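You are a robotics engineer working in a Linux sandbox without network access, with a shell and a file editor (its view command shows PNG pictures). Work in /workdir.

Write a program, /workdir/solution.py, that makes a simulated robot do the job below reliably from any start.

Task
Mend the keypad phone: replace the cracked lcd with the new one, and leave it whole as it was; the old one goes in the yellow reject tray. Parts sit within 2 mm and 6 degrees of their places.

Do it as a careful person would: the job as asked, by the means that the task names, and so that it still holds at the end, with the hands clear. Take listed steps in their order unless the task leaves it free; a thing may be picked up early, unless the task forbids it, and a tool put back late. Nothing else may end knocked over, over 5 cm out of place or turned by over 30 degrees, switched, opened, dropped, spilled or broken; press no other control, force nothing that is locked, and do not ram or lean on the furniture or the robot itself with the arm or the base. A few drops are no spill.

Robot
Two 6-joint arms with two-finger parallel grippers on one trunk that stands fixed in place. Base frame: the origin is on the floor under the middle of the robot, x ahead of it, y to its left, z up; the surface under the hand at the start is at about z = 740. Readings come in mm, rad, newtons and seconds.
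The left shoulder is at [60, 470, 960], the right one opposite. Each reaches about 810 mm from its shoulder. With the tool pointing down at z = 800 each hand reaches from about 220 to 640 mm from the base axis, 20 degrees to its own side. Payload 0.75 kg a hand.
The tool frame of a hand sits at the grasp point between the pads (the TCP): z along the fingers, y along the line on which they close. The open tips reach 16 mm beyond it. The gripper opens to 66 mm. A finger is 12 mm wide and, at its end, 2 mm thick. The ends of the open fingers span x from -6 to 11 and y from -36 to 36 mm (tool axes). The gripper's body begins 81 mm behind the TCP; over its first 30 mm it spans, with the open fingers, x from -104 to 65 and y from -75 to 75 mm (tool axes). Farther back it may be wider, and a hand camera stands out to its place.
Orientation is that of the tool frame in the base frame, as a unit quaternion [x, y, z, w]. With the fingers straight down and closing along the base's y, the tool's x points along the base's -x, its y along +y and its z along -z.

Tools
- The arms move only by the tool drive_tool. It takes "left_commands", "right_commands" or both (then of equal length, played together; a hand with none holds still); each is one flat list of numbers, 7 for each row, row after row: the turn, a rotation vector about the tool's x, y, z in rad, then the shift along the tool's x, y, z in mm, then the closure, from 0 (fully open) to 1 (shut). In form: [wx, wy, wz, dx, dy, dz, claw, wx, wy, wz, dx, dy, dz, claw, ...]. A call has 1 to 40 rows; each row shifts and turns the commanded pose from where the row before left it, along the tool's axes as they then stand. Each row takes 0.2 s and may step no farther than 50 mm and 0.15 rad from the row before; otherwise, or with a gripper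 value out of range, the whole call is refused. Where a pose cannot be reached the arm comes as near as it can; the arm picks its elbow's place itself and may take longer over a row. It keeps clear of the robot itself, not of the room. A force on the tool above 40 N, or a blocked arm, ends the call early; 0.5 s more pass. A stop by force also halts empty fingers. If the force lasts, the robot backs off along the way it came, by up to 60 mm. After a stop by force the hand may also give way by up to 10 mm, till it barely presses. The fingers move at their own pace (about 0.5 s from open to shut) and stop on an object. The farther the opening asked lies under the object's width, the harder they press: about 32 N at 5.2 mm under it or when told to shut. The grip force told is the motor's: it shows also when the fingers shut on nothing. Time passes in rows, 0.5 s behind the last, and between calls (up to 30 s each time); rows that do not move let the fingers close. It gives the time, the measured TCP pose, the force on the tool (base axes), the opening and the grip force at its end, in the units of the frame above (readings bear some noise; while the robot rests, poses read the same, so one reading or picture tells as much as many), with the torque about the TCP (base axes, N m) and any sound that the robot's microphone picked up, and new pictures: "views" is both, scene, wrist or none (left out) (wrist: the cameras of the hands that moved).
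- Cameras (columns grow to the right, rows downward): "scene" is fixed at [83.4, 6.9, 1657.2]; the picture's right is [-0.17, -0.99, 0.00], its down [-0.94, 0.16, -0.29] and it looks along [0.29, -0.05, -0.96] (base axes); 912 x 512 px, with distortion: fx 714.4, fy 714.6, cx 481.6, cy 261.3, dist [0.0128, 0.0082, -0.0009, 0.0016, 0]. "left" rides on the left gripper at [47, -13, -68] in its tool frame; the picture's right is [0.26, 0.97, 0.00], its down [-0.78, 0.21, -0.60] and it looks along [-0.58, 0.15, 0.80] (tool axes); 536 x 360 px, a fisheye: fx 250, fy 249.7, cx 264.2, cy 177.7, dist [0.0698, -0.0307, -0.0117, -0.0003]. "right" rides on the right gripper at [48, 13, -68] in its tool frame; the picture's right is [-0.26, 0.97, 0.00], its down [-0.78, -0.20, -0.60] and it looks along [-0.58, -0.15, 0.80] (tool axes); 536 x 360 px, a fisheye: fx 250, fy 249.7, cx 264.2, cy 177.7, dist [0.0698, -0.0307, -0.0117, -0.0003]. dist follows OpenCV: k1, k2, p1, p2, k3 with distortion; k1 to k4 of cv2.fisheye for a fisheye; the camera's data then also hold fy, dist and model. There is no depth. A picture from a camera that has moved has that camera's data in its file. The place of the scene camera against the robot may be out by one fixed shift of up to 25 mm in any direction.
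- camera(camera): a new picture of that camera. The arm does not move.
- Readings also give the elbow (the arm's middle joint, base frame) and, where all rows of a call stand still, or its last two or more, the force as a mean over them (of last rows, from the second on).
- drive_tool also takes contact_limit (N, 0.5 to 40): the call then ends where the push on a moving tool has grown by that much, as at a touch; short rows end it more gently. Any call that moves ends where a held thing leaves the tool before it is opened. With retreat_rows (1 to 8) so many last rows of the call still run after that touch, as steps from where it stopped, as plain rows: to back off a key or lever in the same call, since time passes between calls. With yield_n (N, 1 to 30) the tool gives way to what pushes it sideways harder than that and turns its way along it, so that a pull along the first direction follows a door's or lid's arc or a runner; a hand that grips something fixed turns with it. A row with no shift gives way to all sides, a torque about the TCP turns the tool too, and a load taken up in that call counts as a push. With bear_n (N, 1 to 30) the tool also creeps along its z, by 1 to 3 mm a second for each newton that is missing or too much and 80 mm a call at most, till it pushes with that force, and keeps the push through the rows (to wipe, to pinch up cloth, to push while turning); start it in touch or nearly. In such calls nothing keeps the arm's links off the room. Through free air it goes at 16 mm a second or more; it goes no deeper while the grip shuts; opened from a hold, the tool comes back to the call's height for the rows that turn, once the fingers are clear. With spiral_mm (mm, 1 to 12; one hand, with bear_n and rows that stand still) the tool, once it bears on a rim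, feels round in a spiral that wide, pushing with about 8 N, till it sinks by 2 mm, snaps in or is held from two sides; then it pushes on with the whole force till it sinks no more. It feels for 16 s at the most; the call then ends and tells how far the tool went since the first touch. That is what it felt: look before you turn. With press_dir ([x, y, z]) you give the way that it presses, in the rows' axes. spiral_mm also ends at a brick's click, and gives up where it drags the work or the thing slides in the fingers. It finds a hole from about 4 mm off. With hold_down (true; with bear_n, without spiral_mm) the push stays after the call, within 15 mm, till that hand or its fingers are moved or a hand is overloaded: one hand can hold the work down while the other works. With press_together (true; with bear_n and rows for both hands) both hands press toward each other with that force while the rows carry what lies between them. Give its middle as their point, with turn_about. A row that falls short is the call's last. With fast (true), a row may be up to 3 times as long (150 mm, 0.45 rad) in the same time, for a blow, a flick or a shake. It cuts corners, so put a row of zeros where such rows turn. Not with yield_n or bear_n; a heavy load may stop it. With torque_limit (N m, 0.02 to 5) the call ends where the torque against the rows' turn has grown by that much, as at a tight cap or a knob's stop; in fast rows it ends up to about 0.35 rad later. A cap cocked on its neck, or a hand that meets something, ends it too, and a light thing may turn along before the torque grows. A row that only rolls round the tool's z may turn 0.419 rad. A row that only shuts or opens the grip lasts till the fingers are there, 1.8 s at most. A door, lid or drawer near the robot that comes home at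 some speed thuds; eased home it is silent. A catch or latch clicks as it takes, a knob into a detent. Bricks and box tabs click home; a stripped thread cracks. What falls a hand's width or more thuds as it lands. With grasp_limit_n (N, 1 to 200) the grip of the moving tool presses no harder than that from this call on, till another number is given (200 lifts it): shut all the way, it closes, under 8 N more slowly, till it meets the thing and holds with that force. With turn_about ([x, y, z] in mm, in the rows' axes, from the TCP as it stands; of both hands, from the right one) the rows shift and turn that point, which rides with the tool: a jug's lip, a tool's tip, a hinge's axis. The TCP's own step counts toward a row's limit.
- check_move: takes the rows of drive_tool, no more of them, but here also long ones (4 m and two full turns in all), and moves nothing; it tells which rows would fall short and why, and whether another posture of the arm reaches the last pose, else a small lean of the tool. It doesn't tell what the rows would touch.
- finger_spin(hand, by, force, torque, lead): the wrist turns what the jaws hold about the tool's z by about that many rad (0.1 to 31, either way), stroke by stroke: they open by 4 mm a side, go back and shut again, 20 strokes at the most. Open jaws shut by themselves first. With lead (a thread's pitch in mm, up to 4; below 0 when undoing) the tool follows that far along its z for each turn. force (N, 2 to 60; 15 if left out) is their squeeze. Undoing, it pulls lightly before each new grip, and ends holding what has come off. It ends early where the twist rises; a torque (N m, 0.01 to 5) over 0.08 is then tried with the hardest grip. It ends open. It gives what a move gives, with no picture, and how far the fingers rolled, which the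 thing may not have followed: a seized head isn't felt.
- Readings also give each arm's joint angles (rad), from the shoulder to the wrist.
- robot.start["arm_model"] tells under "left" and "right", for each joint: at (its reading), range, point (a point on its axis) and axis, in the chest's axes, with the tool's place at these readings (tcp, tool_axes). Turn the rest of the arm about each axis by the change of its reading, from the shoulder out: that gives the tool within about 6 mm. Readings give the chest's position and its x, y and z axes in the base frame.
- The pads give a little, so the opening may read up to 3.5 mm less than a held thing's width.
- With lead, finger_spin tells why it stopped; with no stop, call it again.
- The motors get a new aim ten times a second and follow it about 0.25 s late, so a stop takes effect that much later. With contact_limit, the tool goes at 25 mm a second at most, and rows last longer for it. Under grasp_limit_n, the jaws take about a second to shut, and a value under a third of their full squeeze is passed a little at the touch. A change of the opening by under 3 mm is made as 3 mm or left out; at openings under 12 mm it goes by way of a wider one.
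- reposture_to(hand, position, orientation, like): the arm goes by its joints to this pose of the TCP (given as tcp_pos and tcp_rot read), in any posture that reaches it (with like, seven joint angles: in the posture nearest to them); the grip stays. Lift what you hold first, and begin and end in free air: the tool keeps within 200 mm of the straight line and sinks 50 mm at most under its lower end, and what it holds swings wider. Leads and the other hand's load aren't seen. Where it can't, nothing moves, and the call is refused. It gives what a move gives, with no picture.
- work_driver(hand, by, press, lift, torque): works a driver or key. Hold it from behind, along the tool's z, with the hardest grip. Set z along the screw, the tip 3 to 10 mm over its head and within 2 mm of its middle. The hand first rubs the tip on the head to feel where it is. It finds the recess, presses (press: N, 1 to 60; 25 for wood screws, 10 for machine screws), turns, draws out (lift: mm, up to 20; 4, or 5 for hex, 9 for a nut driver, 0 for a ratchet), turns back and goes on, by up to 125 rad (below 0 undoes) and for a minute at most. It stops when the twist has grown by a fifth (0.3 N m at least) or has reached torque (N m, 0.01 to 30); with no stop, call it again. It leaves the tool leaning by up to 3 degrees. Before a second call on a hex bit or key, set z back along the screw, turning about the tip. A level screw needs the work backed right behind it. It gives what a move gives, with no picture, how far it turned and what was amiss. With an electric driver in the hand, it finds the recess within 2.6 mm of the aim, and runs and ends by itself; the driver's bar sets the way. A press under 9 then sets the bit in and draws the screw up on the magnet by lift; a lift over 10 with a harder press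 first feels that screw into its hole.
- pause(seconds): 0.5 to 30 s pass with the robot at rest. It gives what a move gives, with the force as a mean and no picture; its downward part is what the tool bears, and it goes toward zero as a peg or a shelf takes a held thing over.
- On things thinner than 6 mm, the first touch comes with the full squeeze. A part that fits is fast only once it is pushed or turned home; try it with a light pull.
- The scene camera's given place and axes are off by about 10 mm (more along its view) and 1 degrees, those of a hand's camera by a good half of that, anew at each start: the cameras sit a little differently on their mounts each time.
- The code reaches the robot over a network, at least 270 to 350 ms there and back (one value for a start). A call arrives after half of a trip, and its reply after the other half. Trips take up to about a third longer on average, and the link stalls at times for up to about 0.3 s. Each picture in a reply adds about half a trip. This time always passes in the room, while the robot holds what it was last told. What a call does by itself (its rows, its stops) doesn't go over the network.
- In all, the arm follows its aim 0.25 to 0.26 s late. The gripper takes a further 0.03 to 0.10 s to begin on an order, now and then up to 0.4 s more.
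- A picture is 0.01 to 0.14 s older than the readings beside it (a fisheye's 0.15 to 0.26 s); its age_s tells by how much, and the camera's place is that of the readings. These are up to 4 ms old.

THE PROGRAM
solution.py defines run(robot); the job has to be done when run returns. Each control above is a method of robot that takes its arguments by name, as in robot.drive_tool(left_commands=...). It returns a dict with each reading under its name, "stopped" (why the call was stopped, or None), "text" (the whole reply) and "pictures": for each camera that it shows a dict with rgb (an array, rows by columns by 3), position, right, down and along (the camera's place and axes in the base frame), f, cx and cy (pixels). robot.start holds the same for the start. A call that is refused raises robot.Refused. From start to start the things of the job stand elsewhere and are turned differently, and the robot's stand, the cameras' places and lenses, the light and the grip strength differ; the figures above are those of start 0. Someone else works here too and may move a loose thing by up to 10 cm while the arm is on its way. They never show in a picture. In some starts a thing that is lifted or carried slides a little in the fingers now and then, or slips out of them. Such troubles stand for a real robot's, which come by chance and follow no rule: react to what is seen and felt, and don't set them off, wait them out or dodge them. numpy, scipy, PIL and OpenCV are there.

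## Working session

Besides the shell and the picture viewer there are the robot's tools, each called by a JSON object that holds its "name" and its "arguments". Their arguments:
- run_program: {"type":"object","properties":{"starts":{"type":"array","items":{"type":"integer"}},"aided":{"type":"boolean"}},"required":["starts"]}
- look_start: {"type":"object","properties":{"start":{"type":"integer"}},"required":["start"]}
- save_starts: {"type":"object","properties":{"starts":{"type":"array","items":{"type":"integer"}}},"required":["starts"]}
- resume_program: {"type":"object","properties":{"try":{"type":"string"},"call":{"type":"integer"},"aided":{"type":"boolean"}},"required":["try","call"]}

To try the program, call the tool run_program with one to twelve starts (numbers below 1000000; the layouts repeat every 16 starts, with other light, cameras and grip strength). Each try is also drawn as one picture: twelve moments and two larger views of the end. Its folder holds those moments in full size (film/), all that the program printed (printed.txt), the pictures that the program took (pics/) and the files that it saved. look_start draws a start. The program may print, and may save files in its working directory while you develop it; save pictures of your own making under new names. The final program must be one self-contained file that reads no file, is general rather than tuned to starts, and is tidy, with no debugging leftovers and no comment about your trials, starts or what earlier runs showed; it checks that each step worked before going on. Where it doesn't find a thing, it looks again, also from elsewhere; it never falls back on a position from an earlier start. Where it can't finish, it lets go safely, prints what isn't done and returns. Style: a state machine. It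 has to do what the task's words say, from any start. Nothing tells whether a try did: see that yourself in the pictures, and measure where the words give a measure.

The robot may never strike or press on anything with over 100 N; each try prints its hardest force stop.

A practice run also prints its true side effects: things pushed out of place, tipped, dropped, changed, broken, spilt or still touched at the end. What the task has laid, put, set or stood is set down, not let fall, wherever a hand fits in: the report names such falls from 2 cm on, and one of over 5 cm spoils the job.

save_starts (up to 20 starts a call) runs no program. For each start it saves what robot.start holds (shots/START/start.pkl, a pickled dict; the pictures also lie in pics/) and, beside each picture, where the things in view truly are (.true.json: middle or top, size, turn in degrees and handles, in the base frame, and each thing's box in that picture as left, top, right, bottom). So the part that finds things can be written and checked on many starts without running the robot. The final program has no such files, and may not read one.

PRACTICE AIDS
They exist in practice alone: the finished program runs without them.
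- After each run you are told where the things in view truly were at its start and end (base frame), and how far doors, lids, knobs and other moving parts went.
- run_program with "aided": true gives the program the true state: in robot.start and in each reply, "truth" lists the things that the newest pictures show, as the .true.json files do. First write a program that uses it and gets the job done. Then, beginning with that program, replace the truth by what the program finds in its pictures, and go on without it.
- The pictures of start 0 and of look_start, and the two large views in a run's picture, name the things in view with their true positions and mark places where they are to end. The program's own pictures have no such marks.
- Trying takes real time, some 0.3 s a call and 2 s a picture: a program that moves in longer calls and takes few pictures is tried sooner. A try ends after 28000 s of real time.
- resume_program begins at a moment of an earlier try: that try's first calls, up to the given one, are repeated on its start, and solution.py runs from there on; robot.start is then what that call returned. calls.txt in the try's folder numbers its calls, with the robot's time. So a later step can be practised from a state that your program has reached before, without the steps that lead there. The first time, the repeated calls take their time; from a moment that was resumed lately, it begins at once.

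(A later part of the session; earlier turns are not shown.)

```bash
cd /workdir && sed -n 1,480p src/f_job.py
```

```text
# ------------------------------------------------------ looking, picking, placing

STANDS = (shift(z=-70.0), shift(50.0, 0.0, -120.0), shift(25.0, 0.0, -50.0), shift(-15.0, 45.0, -120.0),
          shift(-15.0, -45.0, -120.0))    # tool poses for looking at a thing, from the pose that grasps it
CLOSE, ROUGH, WIDE = (4.0, 3.0, 2.0), (9.0, 8.0, 8.0), (25.0, 10.0, 8.0)   # doubt in mm, degrees and mm of depth
CARRY_HEIGHT = TABLE + 36.0 + 28.0        # of a carried part's underside; the phone's top is 36 mm up
PHONE, HOLDER = (114.0, 50.0), (200.0, 56.0)
LOW = 14.0                                # parts cross the holder's edge no higher than this over their seats
TURN_OVER = (26, -78)                     # the hand's tilt before and after it turns a part over
LEVEL_HAND = 64.0                         # height of the TCP at which a nearly level hand clears what is under it
FOLDED = 305.0                            # least distance from shoulder to wrist for a nearly level hand
UNDER_HAND = grid(np.arange(-230.0, -50.0, 15.0), np.arange(-75.0, 76.0, 15.0))   # what it covers, from the part
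LOOKOUTS = ((330.0, 130.0, 960.0, -20.0), (290.0, 130.0, 960.0, 5.0), (330.0, 290.0, 920.0, -10.0),
            (330.0, 60.0, 880.0, -15.0), (260.0, 160.0, 880.0, 0.0))


class Bench:
    """The hands and the things, with the skills that the job is made of."""

    def __init__(self, robot):
        self.robot = robot
        self.hands = [Hand(robot, side) for side in ('left', 'right')]
        self.grasps = [Grasp(hand, flip, tilt)
                       for hand in self.hands for flip in (0, 180) for tilt in range(0, -25, -4)]
        self.things = self.fascia, self.mat, self.cracked, self.new, self.tray = new_things()
        self.phone = self.board = None

    # -- moving about

    def aside(self, hand, x, y, z, tilt=0.0):
        """Take a hand to a pose on its own side."""
        goal = shift(x, y * np.sign(hand.shoulder[1]), z) @ DOWN @ turn('y', tilt)
        if np.linalg.norm(gap(goal, hand.pose)[3:]) > 30.0:
            hand.fly(goal, CARRY_HEIGHT + 40.0)

    def rest(self, hand):
        self.aside(hand, 230.0, 430.0, 1030.0)

    def make_way(self, hand):
        for other in self.hands:
            if other is not hand:
                self.rest(other)

    def off_phone(self):
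        """The step from over the phone to beside its holder, on the robot's side."""
        across = levelled(self.phone)[:3, 1]
        return -60.0 * np.sign(across[0]) * across

    def obstacles(self, part):
        """Pose, footprint and height of everything known but the part."""
        board = [] if self.board is None else [(self.board, self.new.footprint, self.new.top - self.new.height - TABLE)]
        return [(self.phone, HOLDER, self.fascia.top - TABLE)] + board + [
            (t.pose, t.footprint, np.clip(t.pose[2, 3] - TABLE, t.height, 22.0))
            for t in self.things if t is not part and t.pose is not None and apart(t.pose, self.phone) > 40.0]

    def carry(self, hand, place):
        """Take the held part to above a place, over as few things as may be; tell the tool's pose there."""
        part, start, end = hand.part, hand.pose[:3, 3], place[:3, 3]

        def passed_over(lane):
            corners = [start, (lane, *start[1:]), (lane, *end[1:]), end]
            legs = [np.linspace(a, b, 2 + int(np.linalg.norm(np.subtract(a, b)) / 4.0))
                    for a, b in zip(corners, corners[1:])]
            return sum(0.5 + sum(height * within(np.vstack(legs), at, size, part.width / 2 + 12.0)
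                                 for at, size, height in self.obstacles(part)))

        goal = place @ inverse(hand.hold)
        lanes = min(start[0], end[0]) - np.arange(0.0, 100.0, 10.0)
        lane = min(np.maximum(lanes, NEAREST + 20.0), key=passed_over)
        hand.fly(goal, goal[2, 3] + CARRY_HEIGHT - apply(place, part.hull())[:, 2].min(), lane)
        return goal

    # -- looking

    def overviews(self):
        """Pictures of the whole table: from the scene camera, then from the hands."""
        for hand in self.hands:
            self.rest(hand)
        yield Picture(self.robot.camera(camera='scene')['pictures']['scene'])
        for hand in self.hands:
            hand.set_opening(16.0)
        for lookout in LOOKOUTS:
            for hand in self.hands:
                self.make_way(hand)
                self.aside(hand, *lookout)
                yield hand.masked(hand.look())

    def candidates(self, thing, picture, centre, radius, leans=LEVEL):
        """The fits of a thing round a point, leaving out its pictures on the leaflet, and for an LCD the other one."""
        surface, ring = Surface(picture), thing.rim(max(12.0, 45.0 - thing.width / 2))
        known = [t for t in (self.phone, thing.pose) if t is not None]

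        def may_be(model, place):
            if model is thing.back and within(picture.in_line(place, self.fascia.top), self.phone, PHONE, 0.0):
                return False
            return any(apart(place, t) < 60.0 for t in known) or not surface.is_paper(apply(levelled(place), ring))

        fits = [fit for model in thing.looks
                for fit in model.search(picture, centre, radius, leans, partial(may_be, model))]
        for twin in self.things:
            if fits and twin is not thing and twin.front is thing.front and twin.pose is not None:
                nearest = min(fits, key=lambda fit: apart(fit.pose, twin.pose)).pose
                if apart(nearest, twin.pose) < min(70.0, np.inf if thing.pose is None else apart(nearest, thing.pose)):
                    return [fit for fit in fits if apart(fit.pose, nearest) > 20.0]
        return fits

    def survey(self, *things):
        """Find roughly where those of the things are whose place is not known."""
        missing = [thing for thing in things if thing.pose is None]
        for picture in self.overviews() if missing else ():
            for thing in missing:
                fits = self.candidates(thing, picture, (420.0, 0.0, thing.top), 450.0)
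                if not fits and self.phone is not None:
                    fits = self.candidates(thing, picture, (*self.phone[:2, 3], thing.top), 200.0, LEANING)
                if fits:
                    best = max(fits, key=lambda fit: fit.merit)
                    thing.pose = lying(*picture.in_line(best.pose, thing.top), yaw_of(best.pose))
                    thing.model = best.model
            missing = [thing for thing in missing if thing.pose is None]
            if not missing:
                return
        if missing:
            raise Mishap('the %s was not found' % missing[0].name)

    def sight(self, thing, hand, doubt=CLOSE):
        """Look at a thing and put its pose right; tell how far off it was (infinite if it does not show)."""
        picture, before = hand.masked(hand.look()), thing.pose
        best = thing.model.locate(picture, before, *doubt)
        for leans, enough in ((LEVEL, 0.9 * len(thing.looks)), (LEANING, 0.7)):
            if not best.sound or (doubt is not CLOSE and best.share < enough):
                for fit in self.candidates(thing, picture, before[:3, 3], 150.0, leans):
                    if abs(fit.pose[2, 3] - TABLE - 20.0) < 40.0 and (not best.sound or fit.merit > 1.07 * best.merit):
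                        best = fit
        if not best.sound:
            return np.inf
        thing.pose, thing.model = best.pose, best.model
        if thing is self.tray and abs(wrapped(yaw_of(thing.pose) - yaw_of(before))) > 90.0:
            thing.pose = thing.pose @ turn('z', 180.0)
        return np.abs(apply(thing.pose, thing.hull()) - apply(before, thing.hull())).max()

    def view(self, thing, grasp=None):
        """Bring an empty hand over a thing and find it well, if need be from other stands; tell the hand."""
        self.survey(thing)
        grasp = grasp or min(self.grasps, key=lambda g: g.cost(levelled(thing.pose), -60.0))
        hand, stand = grasp.hand, 0
        self.make_way(hand)
        for _ in range(9):
            goal = hand.leaned(grasp.on(levelled(thing.pose)) @ STANDS[stand])
            goal = raised(shift(x=max(NEAREST - (goal @ PALM)[0], 0.0)) @ goal, max(TABLE + 62.0 - goal[2, 3], 0.0))
            hand.fly(raised(goal, 20.0), CARRY_HEIGHT + 30.0)
            if hand.opening < FULL_OPENING - 4.0:
                hand.set_opening(FULL_OPENING)
            hand.land(goal)
            off = self.sight(thing, hand, ROUGH)
            if off < 20.0 or (np.isfinite(off) and np.isinf(grasp.cost(levelled(thing.pose), -20.0))):
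                return hand
            stand += int(np.isinf(off))
            if stand == len(STANDS):
                break
        thing.pose = None if thing.home is None or self.phone is None else self.phone @ thing.home
        raise Mishap('the %s is not where it was' % thing.name)

    def approach(self, part, later):
        """View a part with the grasp that is handiest there and later on; tell it, or None if none will do."""
        self.survey(part)
        for margin in (4.0, 4.0, -20.0, 0.0):
            grasp = min(self.grasps, key=lambda g: g.cost(part.to_grasp(), margin) + later(g))
            if np.isfinite(grasp.cost(part.to_grasp(), margin) + later(grasp)):
                self.view(part, grasp)
                if lean_of(part.pose) > STEEP:
                    self.lay_flat(part)
                    raise Mishap('the %s leaned on something' % part.name)
                if np.isfinite(grasp.cost(part.pose, 0.0)):
                    return grasp
        return None

    def check_hold(self, hand):
        """Look how the part sits in the fingers."""
        fit = hand.part.model.locate(hand.look(), hand.pose @ hand.hold, 4.0, 1.0, 2.0, (2, 8, 2, 5, 1, 3))
        if not fit.sound:
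            raise Mishap('the %s sits badly in the fingers' % hand.part.name)
        hand.hold = inverse(hand.pose) @ fit.pose

    # -- picking

    def straddle(self, part, grasp):
        """Lower the open fingers on either side of a part, to the depth for its grasp."""
        hand, handle = grasp.hand, grasp.handle(part)
        hand.set_opening(handle.spread)
        hand.land(raised(grasp.on(part.pose), 13.0))
        if self.sight(part, hand) > 12.0:
            raise Mishap('the %s has moved' % part.name)
        depth, leeway = np.mean(handle.depths) + hand.deeper, np.ptp(handle.depths) / 2
        for _ in range(5):
            hand.land(raised(grasp.on(part.pose, depth), 9.0))
            if apart(grasp.on(part.pose, depth), hand.pose) > 2.5:
                continue
            for _ in range(3):
                free = hand.sink(grasp.on(part.pose, depth))
                if self.sight(part, hand) > 6.0:
                    raise Mishap('the %s has moved' % part.name)
                miss = apply(inverse(part.pose) @ hand.pose, TIP) - apply(grasp.on(np.eye(4), depth), TIP)
                if miss[2] < leeway or not free:
                    break
            if (np.abs(miss) < (3.0, 2.2, leeway)).all():
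                return
            hand.lift(14.0)
        raise Mishap('the fingers did not get round the %s' % part.name)

    def take(self, part, grasp):
        """Shut the fingers on a part that the hand is over, and lift it."""
        hand, handle = grasp.hand, grasp.handle(part)
        for _ in range(4):
            self.straddle(part, grasp)
            if part.seat is None:
                part.seat, part.grasp = part.pose, grasp
            hand.set_opening(0.0)
            if -3.8 < hand.opening - handle.width < 0.3:
                break
            hand.deeper = np.clip(hand.deeper + (0.6 if hand.opening < handle.width else -0.6), -1.8, 1.8)
            hand.set_opening(handle.spread)
            hand.lift(16.0)
        else:
            raise Mishap('the fingers did not close on the %s alone' % part.name)
        hand.part, hand.hold, hand.grasp = part, inverse(hand.pose) @ part.pose, grasp
        start = hand.pose[2, 3]
        hand.lift(18.0)
        if hand.pose[2, 3] < start + 6.0:
            hand.travel(raised(hand.command, 12.0))
        if hand.pose[2, 3] < start + 6.0:
            hand.let_go()
            raise Mishap('the %s does not come off' % part.name)
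        part.home, part.attempts = None, 0
        if part.model is not part.back and lean_of(part.pose) < STEEP:
            part.show(part.front)

    def lay_flat(self, part):
        """Pinch a leaning part by the faces that stand upright, and lay it down on the free table."""
        def awkwardness(grasp):
            slant = lean_of(grasp.on(part.pose) @ DOWN)
            return grasp.cost(part.pose, -10.0) + (slant ** 2 + (grasp.tilt - 15.0) ** 2) / 20.0

        grasp = min((Grasp(hand, flip, tilt) for hand in self.hands
                     for flip in range(0, 360, 90) for tilt in range(-48, 49, 4)), key=awkwardness)
        if np.isinf(awkwardness(grasp)):
            raise Stuck('the %s has fallen out of reach' % part.name)
        hand = self.view(part, grasp.upright())
        if np.isfinite(awkwardness(grasp)) and lean_of(grasp.on(part.pose) @ DOWN) < 45.0:
            self.take(part, grasp)
            hand.grasp = grasp.upright()
            self.set_down(hand, self.free_spots(part, part.pose))

    def is_hemmed_in(self, part, picture):
        """Whether a loose part lies where the fingers don't get at its sides."""
        if part.home is not None or part.attempts > 4:
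            return False
        on_table = part.pose[2, 3] < TABLE + part.height + 6.0
        return ((part.attempts >= 3 and (on_table or lean_of(part.pose) > 8.0))
                or (on_table and Surface(picture).covered(apply(part.pose, part.finger_room(15.0))) > 2))

    def draw_clear(self, part, grasp):
        """Put the shut fingers on a part, and draw it over the table to where it lies flat and free."""
        hand, start = grasp.hand, with_height(levelled(part.pose), TABLE + part.height)
        surface = Surface(hand.picture)
        hand.picture.hide(apply(part.pose, np.r_[part.hull(), part.model.edges.point[::4]]))

        def in_the_way(step):
            end = shift(*step) @ start
            return (sum(surface.covered(apply(start, part.foot()) + share * step) for share in (0.2, 0.4, 0.7, 1.0))
                    + 3 * surface.covered(apply(end, part.finger_room(30.0))) + grasp.cost(end, 0.0) / 4
                    + 0.1 * np.linalg.norm(step) - 40.0 * unit(step) @ part.pose[:3, 2])

        step = min((apply(turn('z', angle), (length, 0.0, 0.0))
                    for angle in range(0, 360, 15) for length in (25.0, 40.0, 60.0, 85.0)), key=in_the_way)
        touch = grasp.on(levelled(part.pose))
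        hand.set_opening(0.0)
        hand.land(raised(touch, 22.0))
        hand.sink(raised(touch, 4.0))
        hand.touch_down(14.0)
        goal = shift(*step) @ touch
        for _ in range(40):
            if apart(goal, hand.pose) < 3.0 or hand.pose[2, 3] < grasp.on(start, 12.0)[2, 3]:
                break
            load = hand.load()
            hand.steer(goal, 1.0, 0.0, np.clip(0.4 * (load - 7.0), -2.5, 1.0), 4.0 if load > 3.0 else 1.0)
        part.pose = with_height(levelled(hand.pose @ inverse(grasp.tool)), TABLE + part.height)
        hand.lift(25.0)

    def pick(self, part, grasp):
        """Grasp a part that the hand is over, and lift it clear."""
        hand = grasp.hand
        part.attempts += 1
        if self.is_hemmed_in(part, hand.picture):
            self.draw_clear(part, grasp)
            raise Mishap('the %s was hemmed in and had to be drawn clear' % part.name)
        self.take(part, grasp)
        if part is self.new and self.board is None:
            self.board = part.pose
        if within(part.pose[:3, 3], self.phone, HOLDER, 0.0):
            hand.glide(self.off_phone(), max(hand.pose[2, 3], grasp.on(part.pose)[2, 3] + LOW - 4.0))
        self.check_hold(hand)

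    def fetch(self, part, later):
        """Pick a part up with a grasp whose later cost is finite; tell the hand.

        Where none of those reaches the part, it is first set down where one can take it over.
        """
        onward = [g for g in self.grasps if np.isfinite(later(g))]
        if not onward:
            raise Stuck('the place for the %s is out of reach' % part.name)
        for _ in range(3):
            grasp = self.approach(part, later)
            if grasp:
                self.pick(part, grasp)
                return grasp.hand
            spots = self.free_spots(part, shift(self.phone[0, 3] - 85.0, 0.0))
            self.park(part, spots[np.any([np.isfinite(g.cost(spots, 14.0)) for g in onward], axis=0)])
        raise Mishap('the %s does not come within reach' % part.name)

    # -- placing

    def free_spots(self, part, near, yaws=(0.0, -50.0, 50.0), right=-250.0):
        """Poses on the table, no farther off than the phone, that keep clear of all things known; the best first."""
        points = grid(np.arange(self.phone[0, 3], NEAREST, -8.0), self.phone[1, 3] + np.arange(right, 251.0, 10.0),
                      TABLE + part.height)
        spots, costs = [], []
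        for yaw in yaws:
            spots.append(np.tile(turn('z', yaw_of(self.phone) + yaw), (len(points), 1, 1)))
            spots[-1][:, :3, 3] = points
            costs.append(np.hypot(*(points - near[:3, 3]).T[:2]) + 6.0 * (abs(yaw) % 180.0))
        spots = np.concatenate(spots)[np.argsort(np.concatenate(costs))]
        room = apply_each(spots, part.room())
        free, tight = (~np.any([within(room, place, size, margin).any(1) for place, size, _ in self.obstacles(part)], 0)
                       for margin in (9.0, -3.0))
        return np.concatenate([spots[free], spots[tight & ~free]])

    def park(self, part, spots):
        """Move a part to the first of these spots that will do."""
        grasp = self.approach(part, lambda g: np.min(g.cost(spots, 14.0), initial=np.inf))
        if not grasp:
            raise Stuck('there is no room within reach for the %s' % part.name)
        self.pick(part, grasp)
        self.set_down(grasp.hand, spots)

    def set_down(self, hand, spots):
        """Put the held part on the first of these spots that the hand reaches and that shows bare."""
        part, surface = hand.part, Surface(hand.masked(hand.picture))
        spots = spots[np.isfinite(hand.grasp.cost(spots, 14.0))]
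        if not len(spots):
            raise Stuck('there is no free spot for the %s' % part.name)
        spot = min(spots[:400], key=lambda s: max(surface.covered(apply(s, part.room())), 3))
        held = hand.pose @ hand.hold
        if lean_of(held) < 8.0:
            place = pose((turn('z', yaw_of(spot) - yaw_of(held)) @ held)[:3, :3], spot[:3, 3])
        else:
            place = hand.grasp.on(spot) @ hand.hold
            place = raised(place, TABLE - apply(place, part.hull())[:, 2].min())
        self.lower(hand, self.carry(hand, place))

    def lower(self, hand, goal):
        """Bring the held part down till it is borne, and let go."""
        part = hand.part
        hand.land(raised(goal, 14.0))
        hand.sink(raised(goal, 5.0))
        if not hand.touch_down(16.0):
            raise Mishap('nothing bears the %s' % part.name)
        self.release(hand)

    def release(self, hand):
        """Let go, and see where the part lies."""
        part = hand.part
        hand.let_go()
        if np.isinf(self.sight(part, hand)):
            self.view(part, hand.grasp)

    def headroom(self, part, spots):
        """For each spot, the height of what lies under a nearly level hand there; infinite on unknown ground."""
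        under = apply_each(spots, UNDER_HAND)
        heights = np.max([h * within(under, at, size, 5.0).any(1) for at, size, h in self.obstacles(part)], 0)
        known = (under[..., 0] > NEAREST - 56.0) & (under[..., 0] < self.phone[0, 3] + 90.0)
        return np.where(known.all(1), heights, np.inf)

    def turning_spots(self, part):
        """The hand that has the most room for turning a part over, and the spots for that, the best first."""
        spots = self.free_spots(part, part.pose, (0.0, 180.0, -20.0, 20.0, 160.0, 200.0), -400.0)
        heights, costs = self.headroom(part, spots), []
        for hand in self.hands:
            start, end = (Grasp(hand, 0, tilt) for tilt in TURN_OVER)
            stretch, roll = hand.strain(spots @ end.tool)
            able = (stretch > FOLDED) & (np.abs(roll * np.sign(hand.shoulder[1]) + 65.0) < 50.0)
            costs.append(np.where(able & np.isfinite(start.cost(spots, 20.0)), heights, np.inf))
        hand, cost = min(zip(self.hands, costs), key=lambda c: (c[1].min(initial=np.inf), c[0].strain(part.pose)[0]))
        return hand, spots[np.argsort(cost, kind='stable')[:np.isfinite(cost).sum()]]

    def turn_over(self, part):
        """Lay a part that lies on its face where there is room, raise it past upright by one end, and let it tip."""
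        hand, spots = self.turning_spots(part)
        self.fetch(part, lambda g: g.cost(spots[:1] @ turn('z', g.flip), 14.0).min(initial=np.inf)
                   if g.hand is hand else np.inf)
        grasp = hand.grasp.upright()
        self.set_down(hand, spots @ turn('z', grasp.flip))
        self.view(part, grasp)
        if part.model is not part.back:
            return
        start, end = (Grasp(hand, grasp.flip, tilt, (16.0, 0.0, -1.2)) for tilt in TURN_OVER)
        spot = with_height(levelled(part.pose), TABLE)
        height = min(self.headroom(part, (spot @ turn('z', grasp.flip))[None])[0], self.fascia.top - TABLE)
        self.take(part, start)
        goal = with_height(end.on(spot), TABLE + height + LEVEL_HAND)
        hand.travel(with_height(hand.pose, goal[2, 3] + 20.0), raised(goal, 44.0))
        hand.land(raised(goal, 20.0))
        hand.sink(goal)
        hand.let_go(back_off=45.0)
        part.has_fallen(spot @ turn('z', 180.0))
        hand.travel(raised(hand.pose, 30.0), raised(grasp.on(spot), 110.0))

    def settle_in(self, hand, goal):
        """Slide the held part to its seat under a light load."""
        for _ in range(12):
            miss, load = gap(goal, hand.pose), hand.load()
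            if hand.snapped or miss[5] > 1.0 or (load > 2.0 and np.hypot(*miss[3:5]) < 0.5):
                return
            hand.steer(goal, 1.0, 0.0, np.clip(0.35 * (load - 3.5), -1.0, 0.6))

    def press(self, hand, goal, push, stride):
        """Press ever harder at a pose; tell whether something snapped in or bore the full push."""
        for _ in range(30):
            if hand.snapped or hand.load() > push:
                return True
            if hand.pose[2, 3] < goal[2, 3] - 3.0:
                break
            hand.steer(goal, 0.8, 0.3, -stride)
        return False

    def put_in(self, hand):
        """Put the held part in its seat, pressing as hard as the grip allows; tell whether it got there."""
        part = hand.part
        beside = raised(self.carry(hand, shift(*self.off_phone()) @ part.seat), LOW)
        hand.land(beside)
        hand.glide(-self.off_phone(), beside[2, 3] + 3.0)
        for _ in range(3):
            self.check_hold(hand)
            goal = part.seat @ inverse(hand.hold)
            hand.snapped = False
            hand.land(raised(goal, 12.0))
            hand.sink(raised(goal, 3.0))
            self.settle_in(hand, goal)
            pressed = self.press(hand, goal, min(part.push, 0.7 * hand.grip), 2.0 if part.snaps else 1.0)
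            self.check_hold(hand)
            part.pose = hand.pose @ hand.hold
            if hand.snapped or (pressed and part.is_seated()):
                self.release(hand)
                return True
            hand.lift(16.0)
        return False

    def press_home(self, part, hand):
        """Press on the middle of a part that lies in its seat, with the shut fingers; tell whether it is home."""
        touch = hand.grasp.on(part.pose @ shift(-2.0))
        hand.set_opening(0.0)
        hand.land(raised(touch, 12.0))
        hand.sink(raised(touch, 2.5))
        pressed = self.press(hand, touch, part.push, 2.5)
        hand.ease()
        hand.lift(20.0)
        hand.set_opening(part.sides.spread)
        return np.isfinite(self.sight(part, hand)) and (hand.snapped or (pressed and part.is_seated(0.4)))

    def lies_in_tray(self, part, picture):
        """Whether the tray shows all round a part."""
        yellow, in_view = self.tray.model.patches[0].shows(picture, apply(part.pose, part.rim(5.0))[None])
        return yellow.sum() > 0.7 * max(in_view.sum(), 10) and part.pose[2, 3] < self.tray.pose[2, 3]


# -------------------------------------------------------------------- the job

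MOST_VISITS = 16


class State(Enum):
```

```bash
cd /workdir && sed -n 480,660p src/f_job.py
```

```text
class State(Enum):
    PREPARE = 'get the hands ready'
    FIND = 'find the phone, the new LCD and the tray'
    FASCIA_OFF = 'take the fascia off'
    MAT_OFF = 'take the key mat off'
    NOTE_SEAT = 'see where the LCD sits'
    REJECT_LCD = 'put the cracked LCD in the tray'
    FIT_LCD = 'fit the new LCD'
    FIT_MAT = 'fit the key mat'
    FIT_FASCIA = 'fit the fascia'
    DONE = 'done'


class Job(Bench):
    """One method for each state; it does that step and tells the next state."""

    def prepare(self):
        for hand in self.hands:
            hand.anchor()
            if hand.calibrate().share < 0.6:
                self.aside(hand, *LOOKOUTS[1])
                raise Mishap('the fingers do not show well')
        return State.FIND

    def find(self):
        self.survey(self.fascia, self.new, self.tray)
        for thing in (self.tray, self.new, self.fascia):
            self.view(thing)
        self.phone = self.fascia.pose
        for part in (self.mat, self.cracked):
            part.pose = self.phone @ part.home
        self.cracked.show(fitted_lcd_model())
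        return State.FASCIA_OFF

    def put_aside(self, part):
        """Park a part on the side of the nearer hand, leaving the middle free for passing things over."""
        self.survey(part)
        grasp = part.grasp or min(self.grasps, key=lambda g: g.cost(part.pose, -20.0))
        spots = self.free_spots(part, shift(self.phone[0, 3] - 70.0, np.sign(grasp.hand.shoulder[1]) * 190.0))
        self.park(part, spots[np.isfinite(grasp.cost(spots, 14.0))])

    def fascia_off(self):
        self.put_aside(self.fascia)
        return State.MAT_OFF

    def mat_off(self):
        self.put_aside(self.mat)
        return State.NOTE_SEAT if self.new.seat is None else State.FIT_LCD

    def note_seat(self):
        """Read the cracked LCD's pose in the grasp that will fit the new one, best one that reaches both."""
        grasp = (self.approach(self.cracked, lambda g: g.cost(self.new.pose) / 2)
                 or self.approach(self.cracked, lambda g: 0.0))
        if not grasp:
            raise Stuck('the phone is out of reach')
        self.straddle(self.cracked, grasp)
        self.cracked.seat = self.new.seat = self.cracked.pose
        self.new.grasp = grasp
        grasp.hand.lift(20.0)
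        return State.REJECT_LCD

    def tray_places(self):
        floor = self.tray.pose @ shift(z=4.0 + self.cracked.height - self.tray.height)
        return np.array([floor @ turn('z', yaw) @ shift(-7.0) for yaw in range(0, 360, 15)])

    def carry_to_tray(self, hand):
        """Take the held part over the tray, wherever that is by now; tell the tool's pose that sets it down there."""
        for _ in range(4):
            places = self.tray_places()
            costs = hand.grasp.cost(places, -40.0)
            if np.isinf(costs.min()):
                break
            goal = self.carry(hand, hand.leaned(places[costs.argmin()] @ inverse(hand.hold)) @ hand.hold)
            off = self.sight(self.tray, hand, WIDE)
            if np.isinf(off):
                hand.travel(hand.leaned(raised(hand.pose, 90.0)))
                if np.isinf(self.sight(self.tray, hand, WIDE)):
                    self.tray.pose = None
                    break
            elif off < 8.0:
                return goal
        raise Mishap('the tray is not where it was')

    def reject_lcd(self):
        part = self.cracked
        self.survey(part, self.tray)
        if apart(part.pose, self.tray.pose) < 75.0 and self.lies_in_tray(part, self.view(part).picture):
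            return State.FIT_LCD
        places = self.tray_places()
        hand = self.fetch(part, lambda g: g.cost(places, -20.0).min())
        self.lower(hand, self.carry_to_tray(hand))
        if not self.lies_in_tray(part, hand.picture):
            raise Mishap('the cracked LCD is not in the tray')
        return State.FIT_LCD

    def fit(self, part):
        """Put a part into the phone; tell whether it went home."""
        if part.back in part.looks:
            self.view(part)
        if part.model is part.back:
            self.turn_over(part)
            raise Mishap('the %s lay on its face' % part.name)
        hand = self.fetch(part, lambda g: 0.0 if g is part.grasp else np.inf)
        home = part.model is part.front and self.put_in(hand) and part.is_seated(2.2)
        if home and part.snaps and not hand.snapped:
            home = self.press_home(part, hand)
        if home and part.is_seated():
            return True
        print('The %s did not go home.' % part.name)
        self.recover()
        return False

    def fit_lcd(self):
        return State.FIT_MAT if self.fit(self.new) else State.FIT_LCD

    def fit_mat(self):
        return State.FIT_FASCIA if self.fit(self.mat) else State.FIT_MAT

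    def fit_fascia(self):
        """If it does not go home, what lies under it is fitted anew."""
        return State.DONE if self.fit(self.fascia) else State.FASCIA_OFF

    def recover(self):
        """Get the hands free of what they touch, and set down what they hold."""
        for hand in self.hands:
            if hand.adrift:
                hand.anchor()
            if hand.pose[2, 3] < CARRY_HEIGHT + 10.0:
                hand.lift(25.0)
            if hand.part:
                hand.part.pose = None
                hand.look()
                self.set_down(hand, self.free_spots(hand.part, hand.pose))

    def withdraw(self):
        """Leave nothing in the hands, and take them clear."""
        for hand in self.hands:
            hand.calls = 0
        for _ in range(4):
            with suppress(Mishap, Stuck, self.robot.Refused):
                self.recover()
                break
        for hand in self.hands:
            with suppress(Mishap, Stuck, self.robot.Refused):
                if hand.part and hand.touch_down(120.0):
                    hand.let_go()
                self.rest(hand)


def run(robot):
    job, state, visits, shaken = Job(robot), State.PREPARE, Counter(), False
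    while state is not State.DONE and visits[state] < MOST_VISITS:
        visits[state] += 1
        try:
            if shaken:
                job.recover()
                shaken = False
            state = getattr(job, state.name.lower())()
        except (Mishap, robot.Refused) as mishap:
            print('While trying to %s: %s.' % (state.value, mishap))
            shaken = True
        except Stuck as stuck:
            print('Cannot %s: %s.' % (state.value, stuck))
            break
    job.withdraw()
    steps = list(State)
    left = [step.value for step in steps[steps.index(state):-1]]
    print('Not done: %s.' % '; '.join(left) if left else 'The phone is mended.')
```

```bash
cd /workdir && cat src/d_models.py; cat dev/trace.py
```

```text
# ---------------------------------------------------- the things, and finding them
# Each thing's frame lies in the middle of its top, with x toward the phone's keypad end.

TABLE = 740.0
BRIGHT = np.array([0.33, 0.34, 0.33])
RED = np.array([1.0, -1.0, 0.0])
GREEN = np.array([-1.0, 1.0, 0.0])
ORANGE = np.array([0.8, 0.0, -0.8])
YELLOW = np.array([0.4, 0.4, -0.8])
PALE = np.array([0.5, 0.25, 0.25])
STEEP = 22.0


class Patch:
    """A plainly coloured piece of a thing: its area in mm2, its place on the thing, its hues and least saturation.

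    Without hues it is white: far paler than most of what lies round it.
    """

    def __init__(self, area, place=(0.0, 0.0, 0.0), hues=None, saturation=0.28):
        self.area, self.place, self.hues, self.saturation = area, place, hues, saturation

    def shows(self, picture, points):
        """Which of a grid of points have this colour, and which of them are in view."""
        colours, in_view = picture.colours(points)
        if self.hues is None:
            paleness = colours.min(-1)
            return in_view & (paleness > 1.4 * np.median(np.r_[paleness[in_view], 0.0])), in_view
        hue, saturation, value = cv2.split(cv2.cvtColor(colours, cv2.COLOR_RGB2HSV))
        return (in_view & (value > 50) & (saturation > self.saturation)
                & ((hue - self.hues[0]) % 360 < self.hues[1] - self.hues[0])), in_view

    def blobs(self, picture, centre, radius, pitch=1.25):
        """Middles of such pieces in the level square round a base-frame point, the nearest first."""
        line = np.arange(-radius, radius, pitch)
        mask = self.shows(picture, (centre + grid(line, line)).reshape(len(line), -1, 3))[0]
        _, _, stats, middles = cv2.connectedComponentsWithStats(mask.astype(np.uint8))
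        fitting = np.abs(np.log(stats[1:, cv2.CC_STAT_AREA] * pitch ** 2 / self.area) + 0.3) < 1.0
        middles = middles[1:][fitting] * pitch - radius
        return [centre + np.r_[m, 0.0] for m in sorted(middles, key=np.linalg.norm)]


def fascia_model(plate=0.0):
    """A red frame with two windows, whose plate lies so far under the top."""
    return Model(rectangle(-57.0, 57.0, 25.0, 0.0, RED, drop=6.2, corner=10.0)
                 + rectangle(-46.5, -7.5, 18.2, -plate, RED, drop=0.45, hole=True)
                 + rectangle(3.65, 49.25, 18.2, -plate, RED, drop=0.45, hole=True),
                 0.6, [Patch(2600.0, (-2.0, 0.0, 0.0), (-18, 16))])


def mat_model():
    """Twelve dark keys, and a row with a green, a grey and a red one."""
    def key(row, column, tint):
        x, y = 8.6 * (row - 2), 11.5 * (column - 1)
        return rectangle(x - 3.85, x + 3.85, 5.3, 0.0, tint, corner=1.2, y=y, spacing=2.7)

    grey, side = grid([-18.7, -15.7], [-2.5, 0.0, 2.5]), np.array([0.0, 11.5, 0.0])
    return Model(sum((key(row, column, -BRIGHT) for row in range(1, 5) for column in range(3)),
                     key(0, 0, 1.5 * GREEN) + key(0, 2, RED)), 0.42,
                 [Patch(80.0, (-17.2, -11.5, 0.0), (85, 170), 0.25), Patch(80.0, (-17.2, 11.5, 0.0), (-18, 12), 0.3)],
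                 [(grey - side, grey, GREEN, 8.0), (grey + side, grey, RED, 12.0)])


def mat_back_model():
    """An evenly white rectangle."""
    border = rectangle(-21.5, 21.5, 17.0, 0.0, BRIGHT, corner=3.0, spacing=8.0).point
    return Model(rectangle(-24.0, 24.0, 19.5, 0.0, PALE, spacing=2.5), 0.8, [Patch(1900.0)],
                 [(0.5 * border, border, BRIGHT, 15.0)])


def tab_model(edges, depth, marks):
    """An LCD with these edges and marks, and an orange tab so far under the top at one end."""
    tab = grid([30.0, 31.5, 33.0], [-4.5, -1.5, 1.5, 4.5], -depth)
    return Model(edges + rectangle(25.0, 36.0, 8.0, -depth, ORANGE, sides='XyY', spacing=1.3), 0.55,
                 [Patch(200.0, (28.5, 0.0, 0.0), (10, 38))], marks + [(tab, tab - (15.0, 0.0, -depth), ORANGE, 15.0)])


def lcd_model():
    """A glass in a pale frame."""
    frame = rectangle(-20.6, 20.6, 16.6, 0.0, BRIGHT, corner=4.0, spacing=6.0)
    return tab_model(rectangle(-22.0, 22.0, 18.0, 0.0, PALE, drop=np.nan, sides='xyY')
                     + segment((22.0, -16.5, 0), (22.0, -9.5, 0), (1, 0, 0), PALE, np.nan)
                     + segment((22.0, 9.5, 0), (22.0, 16.5, 0), (1, 0, 0), PALE, np.nan)
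                     + segment((22.0, -6.0, 0), (22.0, 6.0, 0), (1, 0, 0), -ORANGE, np.nan)
                     + rectangle(-20.5, 20.5, 16.5, 0.0, BRIGHT, hole=True),
                     3.6, [(frame.point, frame.point - 4.5 * frame.out, BRIGHT, 0.0)])


def lcd_back_model():
    border = rectangle(-20.6, 20.6, 16.6, 0.0, BRIGHT, corner=4.0, spacing=6.0).point
    return tab_model(rectangle(-22.0, 22.0, 18.0, 0.0, PALE), 1.7, [(0.6 * border, border, BRIGHT, 25.0)])


def fitted_lcd_model():
    """The LCD in the opened phone, next to the white sheet that lies under the keys."""
    lcd = lcd_model()
    lcd.edges += rectangle(38.1, 78.2, 19.2, -3.8, BRIGHT, corner=3.0)
    return lcd


def tray_model():
    return Model(rectangle(-55.0, 55.0, 45.0, 0.0, YELLOW, drop=22.0, corner=11.0, spacing=3.0),
                 0.6, [Patch(10500.0, hues=(36, 65), saturation=0.45)])


class Surface:
    """The table as one picture shows it: its usual tone and brightness."""

    AREA = grid(np.arange(200.0, 480.0, 6.0), np.arange(-350.0, 350.0, 6.0), TABLE)

    def __init__(self, picture):
        self.picture = picture
        tone, light = self.looks(self.AREA)
        counts, bins = np.histogram(tone, np.arange(-0.1, 0.25, 0.005))
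        self.tone = bins[np.convolve(counts, np.ones(7), 'same').argmax()] + 0.0025
        self.light = np.median(np.r_[light[np.abs(tone - self.tone) < 0.02], 0.0])

    def looks(self, points):
        """How much bluer than red, and how bright, those of the points are that are in view."""
        colours, in_view = self.picture.colours(points)
        colours = colours[in_view]
        return (colours[:, 2] - colours[:, 0]) / (colours.sum(1) + 30.0), colours.sum(1)

    def covered(self, points):
        """How many of the points show something other than the table."""
        return int((np.abs(self.looks(points)[0] - self.tone) > 0.04).sum())

    def is_paper(self, points):
        tone, light = self.looks(points)
        return ((np.abs(tone - self.tone + 0.1) < 0.06) & (light > 0.9 * self.light)).sum() > 0.35 * len(tone)


class Thing:
    """Something that the cameras can find: its looks, its size and where it was last seen.

    looks are the models of the faces that it may turn up, and model is the one that was last seen.
    top is the height at which it is looked for, and footprint what it takes up of the table.
    """

    def __init__(self, name, model, size, top, footprint=None):
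        self.name, self.front, self.top = name, model, top
        self.length, self.width, self.height = size
        self.footprint = footprint or size[:2]
        self.pose = self.home = self.back = None
        self.show(model)

    def show(self, model):
        self.model, self.looks = model, [model]

    def rim(self, margin=0.0):
        """Points round the thing's top, in its own frame."""
        x, y = self.length / 2 + margin, self.width / 2 + margin
        return rectangle(-x, x, y, 0.0, BRIGHT, corner=0.0, spacing=8.0).point

    def hull(self):
        return grid([-self.length / 2, self.length / 2], [-self.width / 2, self.width / 2], [0.0, -self.height])


class Handle:
    """Two faces by which a part can be held: their distance, the opening for coming down round them,
    and the least and the most depth of the fingers under the part's top."""

    def __init__(self, width, spread, depths):
        self.width, self.spread, self.depths = width, spread, depths


class Part(Thing):
    """A part of the phone. It is held by its sides; by its ends only where it leans on something,
    and by its flange, if it has one, only where it lies on its face.

    snaps tells whether it clicks home, and push is the most that it is pressed with. home is its
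    place in the phone until it is first taken out. seat is the pose that it is to get there, as
    read in the grasp that will put it in, so that the arm's errors cancel.
    """

    def __init__(self, name, faces, size, top, sides, ends, push, snaps, home=None, footprint=None, flange=None):
        super().__init__(name, faces[0], size, top, footprint)
        self.back, self.sides, self.ends, self.flange = faces[1], sides, ends, flange
        self.push, self.snaps, self.home = push, snaps, home
        self.seat = self.grasp = None
        self.attempts = 0

    def has_fallen(self, over):
        """Note that the part fell from over a place, and may lie on either face."""
        self.pose = with_height(levelled(over), TABLE + self.height)
        self.model, self.looks = self.front, [self.front, self.back]

    def to_grasp(self):
        """The pose that the hand goes by: that of the part, unless it leans too steeply for a grasp."""
        return self.pose if lean_of(self.pose) < STEEP else levelled(self.pose)

    def is_seated(self, proud=1.5):
        off = inverse(self.seat) @ self.pose
        return np.hypot(*off[:2, 3]) < 1.8 and off[2, 3] < proud and abs(yaw_of(off)) < 3.0 and lean_of(off) < 3.0

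    def foot(self):
        x, y = self.length / 2, self.width / 2
        return grid(np.linspace(-x, x, 13), np.linspace(-y, y, 7), -self.height)

    def finger_room(self, reach):
        """Points of the table beside the part, out to so far beyond the open fingers' ends."""
        beside = self.sides.spread / 2 + np.arange(4.0, reach, 5.0)
        return grid(np.linspace(-12.0, 12.0, 4), np.r_[-beside, beside], -self.height)

    def room(self):
        """Points that cover what the part and the open fingers need of the table."""
        x, y, reach = self.length / 2 + 14.0, self.width / 2 + 6.0, self.sides.spread / 2 + 16.0
        return np.r_[grid(np.linspace(-x, x, 13), np.linspace(-y, y, 7), -self.height),
                     grid([-20.0, -10.0, 0.0, 10.0, 20.0], [-reach, reach], -self.height)]


def new_things():
    """The fascia, the key mat, the cracked LCD, the new LCD (which lies on a board) and the tray.

    The fascia is longer than the fingers open: its ends are those of the bridge between its windows.
    """
    lcd = dict(faces=(lcd_model(), lcd_back_model()), size=(44.0, 36.0, 5.5), push=26.0, snaps=True,
               sides=Handle(36.0, 48.0, (1.3, 2.7)), ends=Handle(44.0, 56.0, (1.8, 3.8)))
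    return (Part('fascia', (fascia_model(), fascia_model(6.2)), (114.0, 50.0, 7.0), TABLE + 34.0,
                 sides=Handle(50.0, 60.0, (3.8, 5.8)), ends=Handle(11.2, 28.0, (5.0, 9.0)),
                 push=33.0, snaps=True, home=shift()),
            Part('key mat', (mat_model(), mat_back_model()), (48.0, 35.0, 7.2), TABLE + 35.0,
                 sides=Handle(35.0, 48.0, (1.9, 3.8)), ends=Handle(48.0, 60.0, (4.5, 8.0)),
                 flange=Handle(39.0, 52.0, (2.2, 4.6)), push=7.0, snaps=False, home=shift(27.0, 0.0, 1.0)),
            Part('cracked LCD', top=TABLE + 32.5, home=shift(-27.0, 0.0, -1.5), footprint=(72.0, 36.0), **lcd),
            Part('new LCD', top=TABLE + 17.0, footprint=(90.0, 75.0), **lcd),
            Thing('tray', tray_model(), (110.0, 90.0, 22.0), TABLE + 22.0))




# ===== development trace (not in the final program)
import pickle as _pk, time as _time, functools as _ft, traceback as _tb
np.set_printoptions(precision=2, suppress=True, linewidth=200)
_LOG=open('log.txt','w'); _REC=[]; _D=[0]; _N=[0]; _T0=_time.time(); WALL=2400; _LAST={}; _JOB=[None]; _TRUTH={}
def log(*a): print('%4d'%_N[0],' '*_D[0],*a,file=_LOG); _LOG.flush()
def f1(v): return '['+' '.join(f'{a:.1f}' for a in v)+']'
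def pp(t): return 'None' if t is None else f1(t[:3,3])+f' yaw {yaw_of(t):.1f} rp '+f1(np.degrees([np.arcsin(t[2,1]),-np.arcsin(t[2,0])]))
def gg(a,b):
    g=gap(a,b); return f1(g[3:])+f1(np.degrees(g[:3]))
def extra(o):
    return [l for l in o['text'].split('\n') if not l.startswith(('time','left_','right_','chest','stops so far','left joints','right joints')) and l.strip()]
def tt(name):
    t=_TRUTH.get(name.lower().replace('tray','reject tray')); return '' if t is None else f"TRUE {t.get('centre')} y{t.get('yaw')} t{t.get('tilt')} {t.get('foot_top_z')}"
class _Proxy:
    def __init__(s,r): s.r=r; s.start=r.start; s.Refused=r.Refused
    def __getattr__(s,n):
        def f(**k):
            if _time.time()-_T0>WALL: raise SystemExit('watchdog')
            o=getattr(s.r,n)(**k); _N[0]+=1
            if o.get('pictures'):
                _TRUTH.clear()
                for t in o.get('truth',[]) or []: _TRUTH[t['name']]=t
            if n=='camera': _REC.append(dict(n=_N[0],tag='scene',data=o['pictures']['scene'],pose=None,fits=[]))
            if n!='camera' and (o.get('stopped') or extra(o)): log('!!',o.get('stopped') or '',extra(o))
            return o
        return f
def _wrap(cls,name,before=None,after=None):
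    f0=getattr(cls,name)
    def f(self,*a,**k):
        if before: before(self,*a,**k)
        _D[0]+=1
        try: r=f0(self,*a,**k)
        finally: _D[0]-=1
        if after: after(self,r,*a,**k)
        return r
    setattr(cls,name,f)
def _hs(h): return f"{h.side[0]} {f1(h.pose[:3,3])} F{f1(h.wrench[3:])} op {h.opening}"
def _look(h,r): _REC.append(dict(n=_N[0],tag='',side=h.side,data=h.reply['pictures'][h.side],pose=h.pose,mount=h.mount,opening=h.opening,truth=dict(_TRUTH),fits=[],hold=h.hold if h.part else None,part=h.part and h.part.name))
_wrap(Hand,'look',after=_look)
_MN={}
def _loc(m,f,*a,**k):
    if _LAST.get('deep'): return
    _fit(m,f)
def _fit(m,f):
    if _REC: _REC[-1]['fits'].append((_LAST.get('name','?'),f.pose,f.share,f.count,f.sound,f.model.edges.point.shape[0]))
    _LAST.setdefault('f',[]).append('%.2f/%d%s'%(f.share,f.merit,'' if f.sound else 'x'))
_wrap(Model,'locate',after=_loc)
_wrap(Bench,'candidates',before=lambda b,t,*a:_LAST.update(name=t.name))
_wrap(Bench,'turn_over',before=lambda b,p:log('TURNOVER',p.name,pp(p.pose)))
_wrap(Hand,'travel',after=lambda h,r,*g:log('travel',_hs(h),'slant %.0f'%lean_of(h.pose@DOWN),'miss',gg(g[-1],h.pose)) if lean_of(g[-1]@DOWN)>40 else None)
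_wrap(Model,'fit_at',before=lambda t,*a:_LAST.update(deep=1),after=lambda t,f,p,pa,b,le:(_LAST.pop('deep'),_LAST.setdefault('f',[]).append('S' if le is LEVEL else 'L'),_fit(None,f)))
def _fs(): return ' '.join(_LAST.pop('f',[]))
_wrap(Hand,'fly',after=lambda h,r,g,fl,lane=np.inf: log('fly',_hs(h),'goal',f1(g[:3,3]),'floor %.0f lane %.0f'%(fl,lane),'strain',f1(h.strain(h.pose))))
_wrap(Hand,'land',after=lambda h,r,g: log('land',_hs(h),'miss',gg(g,h.pose),'trail',f1(h.trail[3:])))
_wrap(Hand,'glide',before=lambda h,*a:_LAST.update(g=h.pose),after=lambda h,r,st,z: log('glide',_hs(h),'by',gg(h.pose,_LAST['g']),'zerr %.1f'%(h.pose[2,3]-z),tt(h.part.name)))
_wrap(Hand,'sink',after=lambda h,r,g,**k: log('sink',r,_hs(h),'miss',gg(g,h.pose),'load %.1f'%h.load()))
_wrap(Hand,'touch_down',after=lambda h,r,m: log('touch',r,_hs(h),'part',pp(h.pose@h.hold) if h.part else '','load %.1f'%h.load()))
_wrap(Hand,'lift',before=lambda h,*a,**k:_LAST.update(p=h.pose),after=lambda h,r,*a,**k: log('lift',_hs(h),'by',gg(h.pose,_LAST['p'])))
_wrap(Hand,'set_opening',after=lambda h,r,w: log('open',w,_hs(h),h.grip) if w<1 else None)
_wrap(Hand,'calibrate',after=lambda h,r: log('calibrate',h.side,'%.2f'%r.share,f1(h.mount[:3,3])))
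_wrap(Bench,'survey',after=lambda b,r,*t: log('survey',_fs(),*[x.name+pp(x.pose) for x in t]) if 'f' in _LAST else None)
def _sight(b,r,t,h,*a):
    _REC[-1]['tag']=t.name; s=getattr(t,'seat',None)
    log('SIGHT',t.name+('(BACK)' if t.model is t.back else ''),_fs(),'off %.1f'%r,pp(t.pose),'tips',f1(apply(inverse(t.pose)@h.pose,TIP)),('seat '+pp(inverse(s)@t.pose)) if s is not None and apart(s,t.pose)<15 else '',tt(t.name))
_wrap(Bench,'sight',before=lambda b,t,*a:_LAST.update(name=t.name),after=_sight)
def _hold(b,r,h):
    _REC[-1]['tag']='hold '+h.part.name; s=h.part.seat; P=h.pose@h.hold
    log('HOLD',h.part.name,_fs(),pp(h.grasp.tool@h.hold),('seat '+pp(inverse(s)@P)) if s is not None and apart(s,P)<15 else '',tt(h.part.name))
_wrap(Bench,'check_hold',before=lambda b,h:_LAST.update(name=h.part.name),after=_hold)
_wrap(Bench,'draw_clear',before=lambda b,p,g:(log('DRAG',p.name,pp(p.pose)),_LAST.update(drag=1)),after=lambda b,r,p,g:_LAST.pop('drag'))
_wrap(Bench,'pick',before=lambda b,p,g: log('PICK',p.name,g.hand.side,'tilt',g.tilt,'strain',f1(g.hand.strain(g.on(p.pose)))))
_wrap(Bench,'lower',before=lambda b,h,g: log('LOWER',h.part.name,pp(g@h.hold)))
for _n in('settle_in','press'): _wrap(Bench,_n,before=lambda b,h,g,*a,n=_n:(_LAST.update(press=(h,g)),log(n.replace('press','press_home'))),after=lambda b,r,h,g,*a:_LAST.pop('press'))
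_wrap(Bench,'press_home',before=lambda b,p,h:log('FINGERPRESS',p.name),after=lambda b,r,p,h:log('FINGERPRESSED',r,h.snapped))
_wrap(Bench,'lay_flat',before=lambda b,p:log('LAYFLAT',p.name,pp(p.pose)))
_wrap(Bench,'take',before=lambda b,p,g:log('TAKE',p.name,g.hand.side,g.flip,g.tilt,'slant %.0f'%lean_of(g.on(p.pose)@DOWN)) if lean_of(p.pose)>15 or g.tilt>0 else None)
_wrap(Hand,'ease',before=lambda h:_LAST.update(e=h.pose),after=lambda h,r:log('ease',gg(h.pose,_LAST['e']),'load %.1f'%h.load()))
def _drv(h,r,*a,**k):
    if 'drag' in _LAST: log('  ,',_hs(h),'load %.1f'%h.load())
    if 'press' in _LAST and not h.part: log('  :',gg(h.pose,_LAST['press'][1]),'load %.1f'%h.load(),'F',f1(h.wrench[3:]))
    if 'press' in _LAST and h.part: log('  .',pp(inverse(h.part.seat)@h.pose@h.hold),'load %.1f'%h.load(),'F',f1(h.wrench[3:]),'op',h.opening)
_wrap(Hand,'drive',after=_drv)
def _dump(j,name):
    r=j.robot; j.robot=None
    for h in j.hands: h.robot=None; h._r,h.reply=h.reply,{k:v for k,v in h.reply.items() if k not in('pictures','truth')}
    try:
        idx={id(g):i for i,g in enumerate(j.grasps)}
        _pk.dump(dict(hands=[{k:v for k,v in vars(h).items() if k not in('part','grasp','_r','picture')} for h in j.hands],things=[(t.pose,getattr(t,'seat',None),idx.get(id(getattr(t,'grasp',None))),t.home) for t in j.things],phone=j.phone,state=name),open('state%d.pkl'%_N[0],'wb'))
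    finally:
        j.robot=r
        for h in j.hands: h.robot=r; h.reply=h._r
def _st(n):
    def f(j):
        _LAST.pop('press',None); _LAST.pop('drag',None); _LAST.pop('deep',None); log('=====',n,'t',max(h.reply['time'] for h in j.hands),'wall %.0f'%(_time.time()-_T0),'cpu %.0f'%_time.process_time()); _dump(j,n); _pk.dump(_REC,open('rec.pkl','wb'))
    return f
for _s in list(State)[:-1]: _wrap(Job,_s.name.lower(),before=_st(_s.name.lower()))
_wrap(Job,'recover',before=_st('recover')); _wrap(Job,'withdraw',before=_st('withdraw'))
_mi=Mishap.__init__
def _mis(self,*a): log('MISHAP',*a,_fs()); _mi(self,*a)
Mishap.__init__=_mis
_run=run; RESUME=None
def run(robot):
    global Job
    robot=_Proxy(robot)
    if RESUME:
        S=_pk.load(open(RESUME,'rb')); _N[0]=int(re.findall(r'state(\d+)',RESUME)[0]); real=robot.start
        robot.start=dict(_pk.load(open('/workdir/shots/0/start.pkl','rb'))); i0=Job.__init__
        def init(j,r):
            i0(j,r)
            for h,d in zip(j.hands,S['hands']): vars(h).update(d); h.robot=r
            for t,(p,s,g,ho) in zip(j.things,S['things']): t.pose=p; t.home=ho; t.seat=s; t.grasp=None if g is None else j.grasps[g]
            j.phone=S['phone']
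            if j.cracked.home is not None: j.cracked.show(fitted_lcd_model())
        Job.__init__=init; Job.prepare=lambda j: State[S['state'].upper()]
    try: _run(robot)
    except Exception: log(_tb.format_exc()); raise
    finally: _pk.dump(_REC,open('rec.pkl','wb')); log('end wall %.0f'%(_time.time()-_T0))
```

```bash
cd /workdir && grep -n "did not get round\|DROPPED\|Mishap\|turn_over\|State" runs/041_start17/log.txt | cut -c1-160 | head -60
```

```text
42:  62    DROPPED fascia TRUE [344.0, 78.0, 790.0] y-90.0 t0 [786.0, 793.0] -> TRUE [345.0, 81.0, 761.0] y-91.0 t48 [740.0, 781.0]
110: 150    DROPPED key mat TRUE [344.0, 53.0, 793.0] y-90.0 t0 [789.0, 796.0] -> TRUE [308.0, 53.0, 744.0] y-91.0 t180 [740.0, 747.0]
170: 227    DROPPED cracked LCD TRUE [341.0, 98.0, 791.0] y-90.0 t0 [788.0, 793.0] -> TRUE [323.0, 104.0, 744.0] y-87.0 t177 [740.0, 748.0]
257: 320   DROPPED new LCD TRUE [347.0, 103.0, 783.0] y-90.0 t1 [780.0, 786.0] -> TRUE [316.0, 109.0, 745.0] y-106.0 t175 [739.0, 750.0]
313: 402     MISHAP the fingers did not get round the new LCD 
364: 479     MISHAP the fingers did not get round the new LCD 
415: 557     MISHAP the fingers did not get round the new LCD 
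470: 643     MISHAP the fingers did not get round the new LCD 
521: 719     MISHAP the fingers did not get round the new LCD 
572: 798     MISHAP the fingers did not get round the new LCD 
623: 874     MISHAP the fingers did not get round the new LCD 
671: 947     MISHAP the fingers did not get round the new LCD 
719:1017     MISHAP the fingers did not get round the new LCD 
770:1095     MISHAP the fingers did not get round the new LCD 
815:1158     MISHAP the fingers did not get round the new LCD 
876:1250     MISHAP the fingers did not get round the new LCD 
930:1338     MISHAP the fingers did not get round the new LCD 
978:1414     MISHAP the fingers did not get round the new LCD 
1028:1485     MISHAP the fingers did not get round the new LCD 
```

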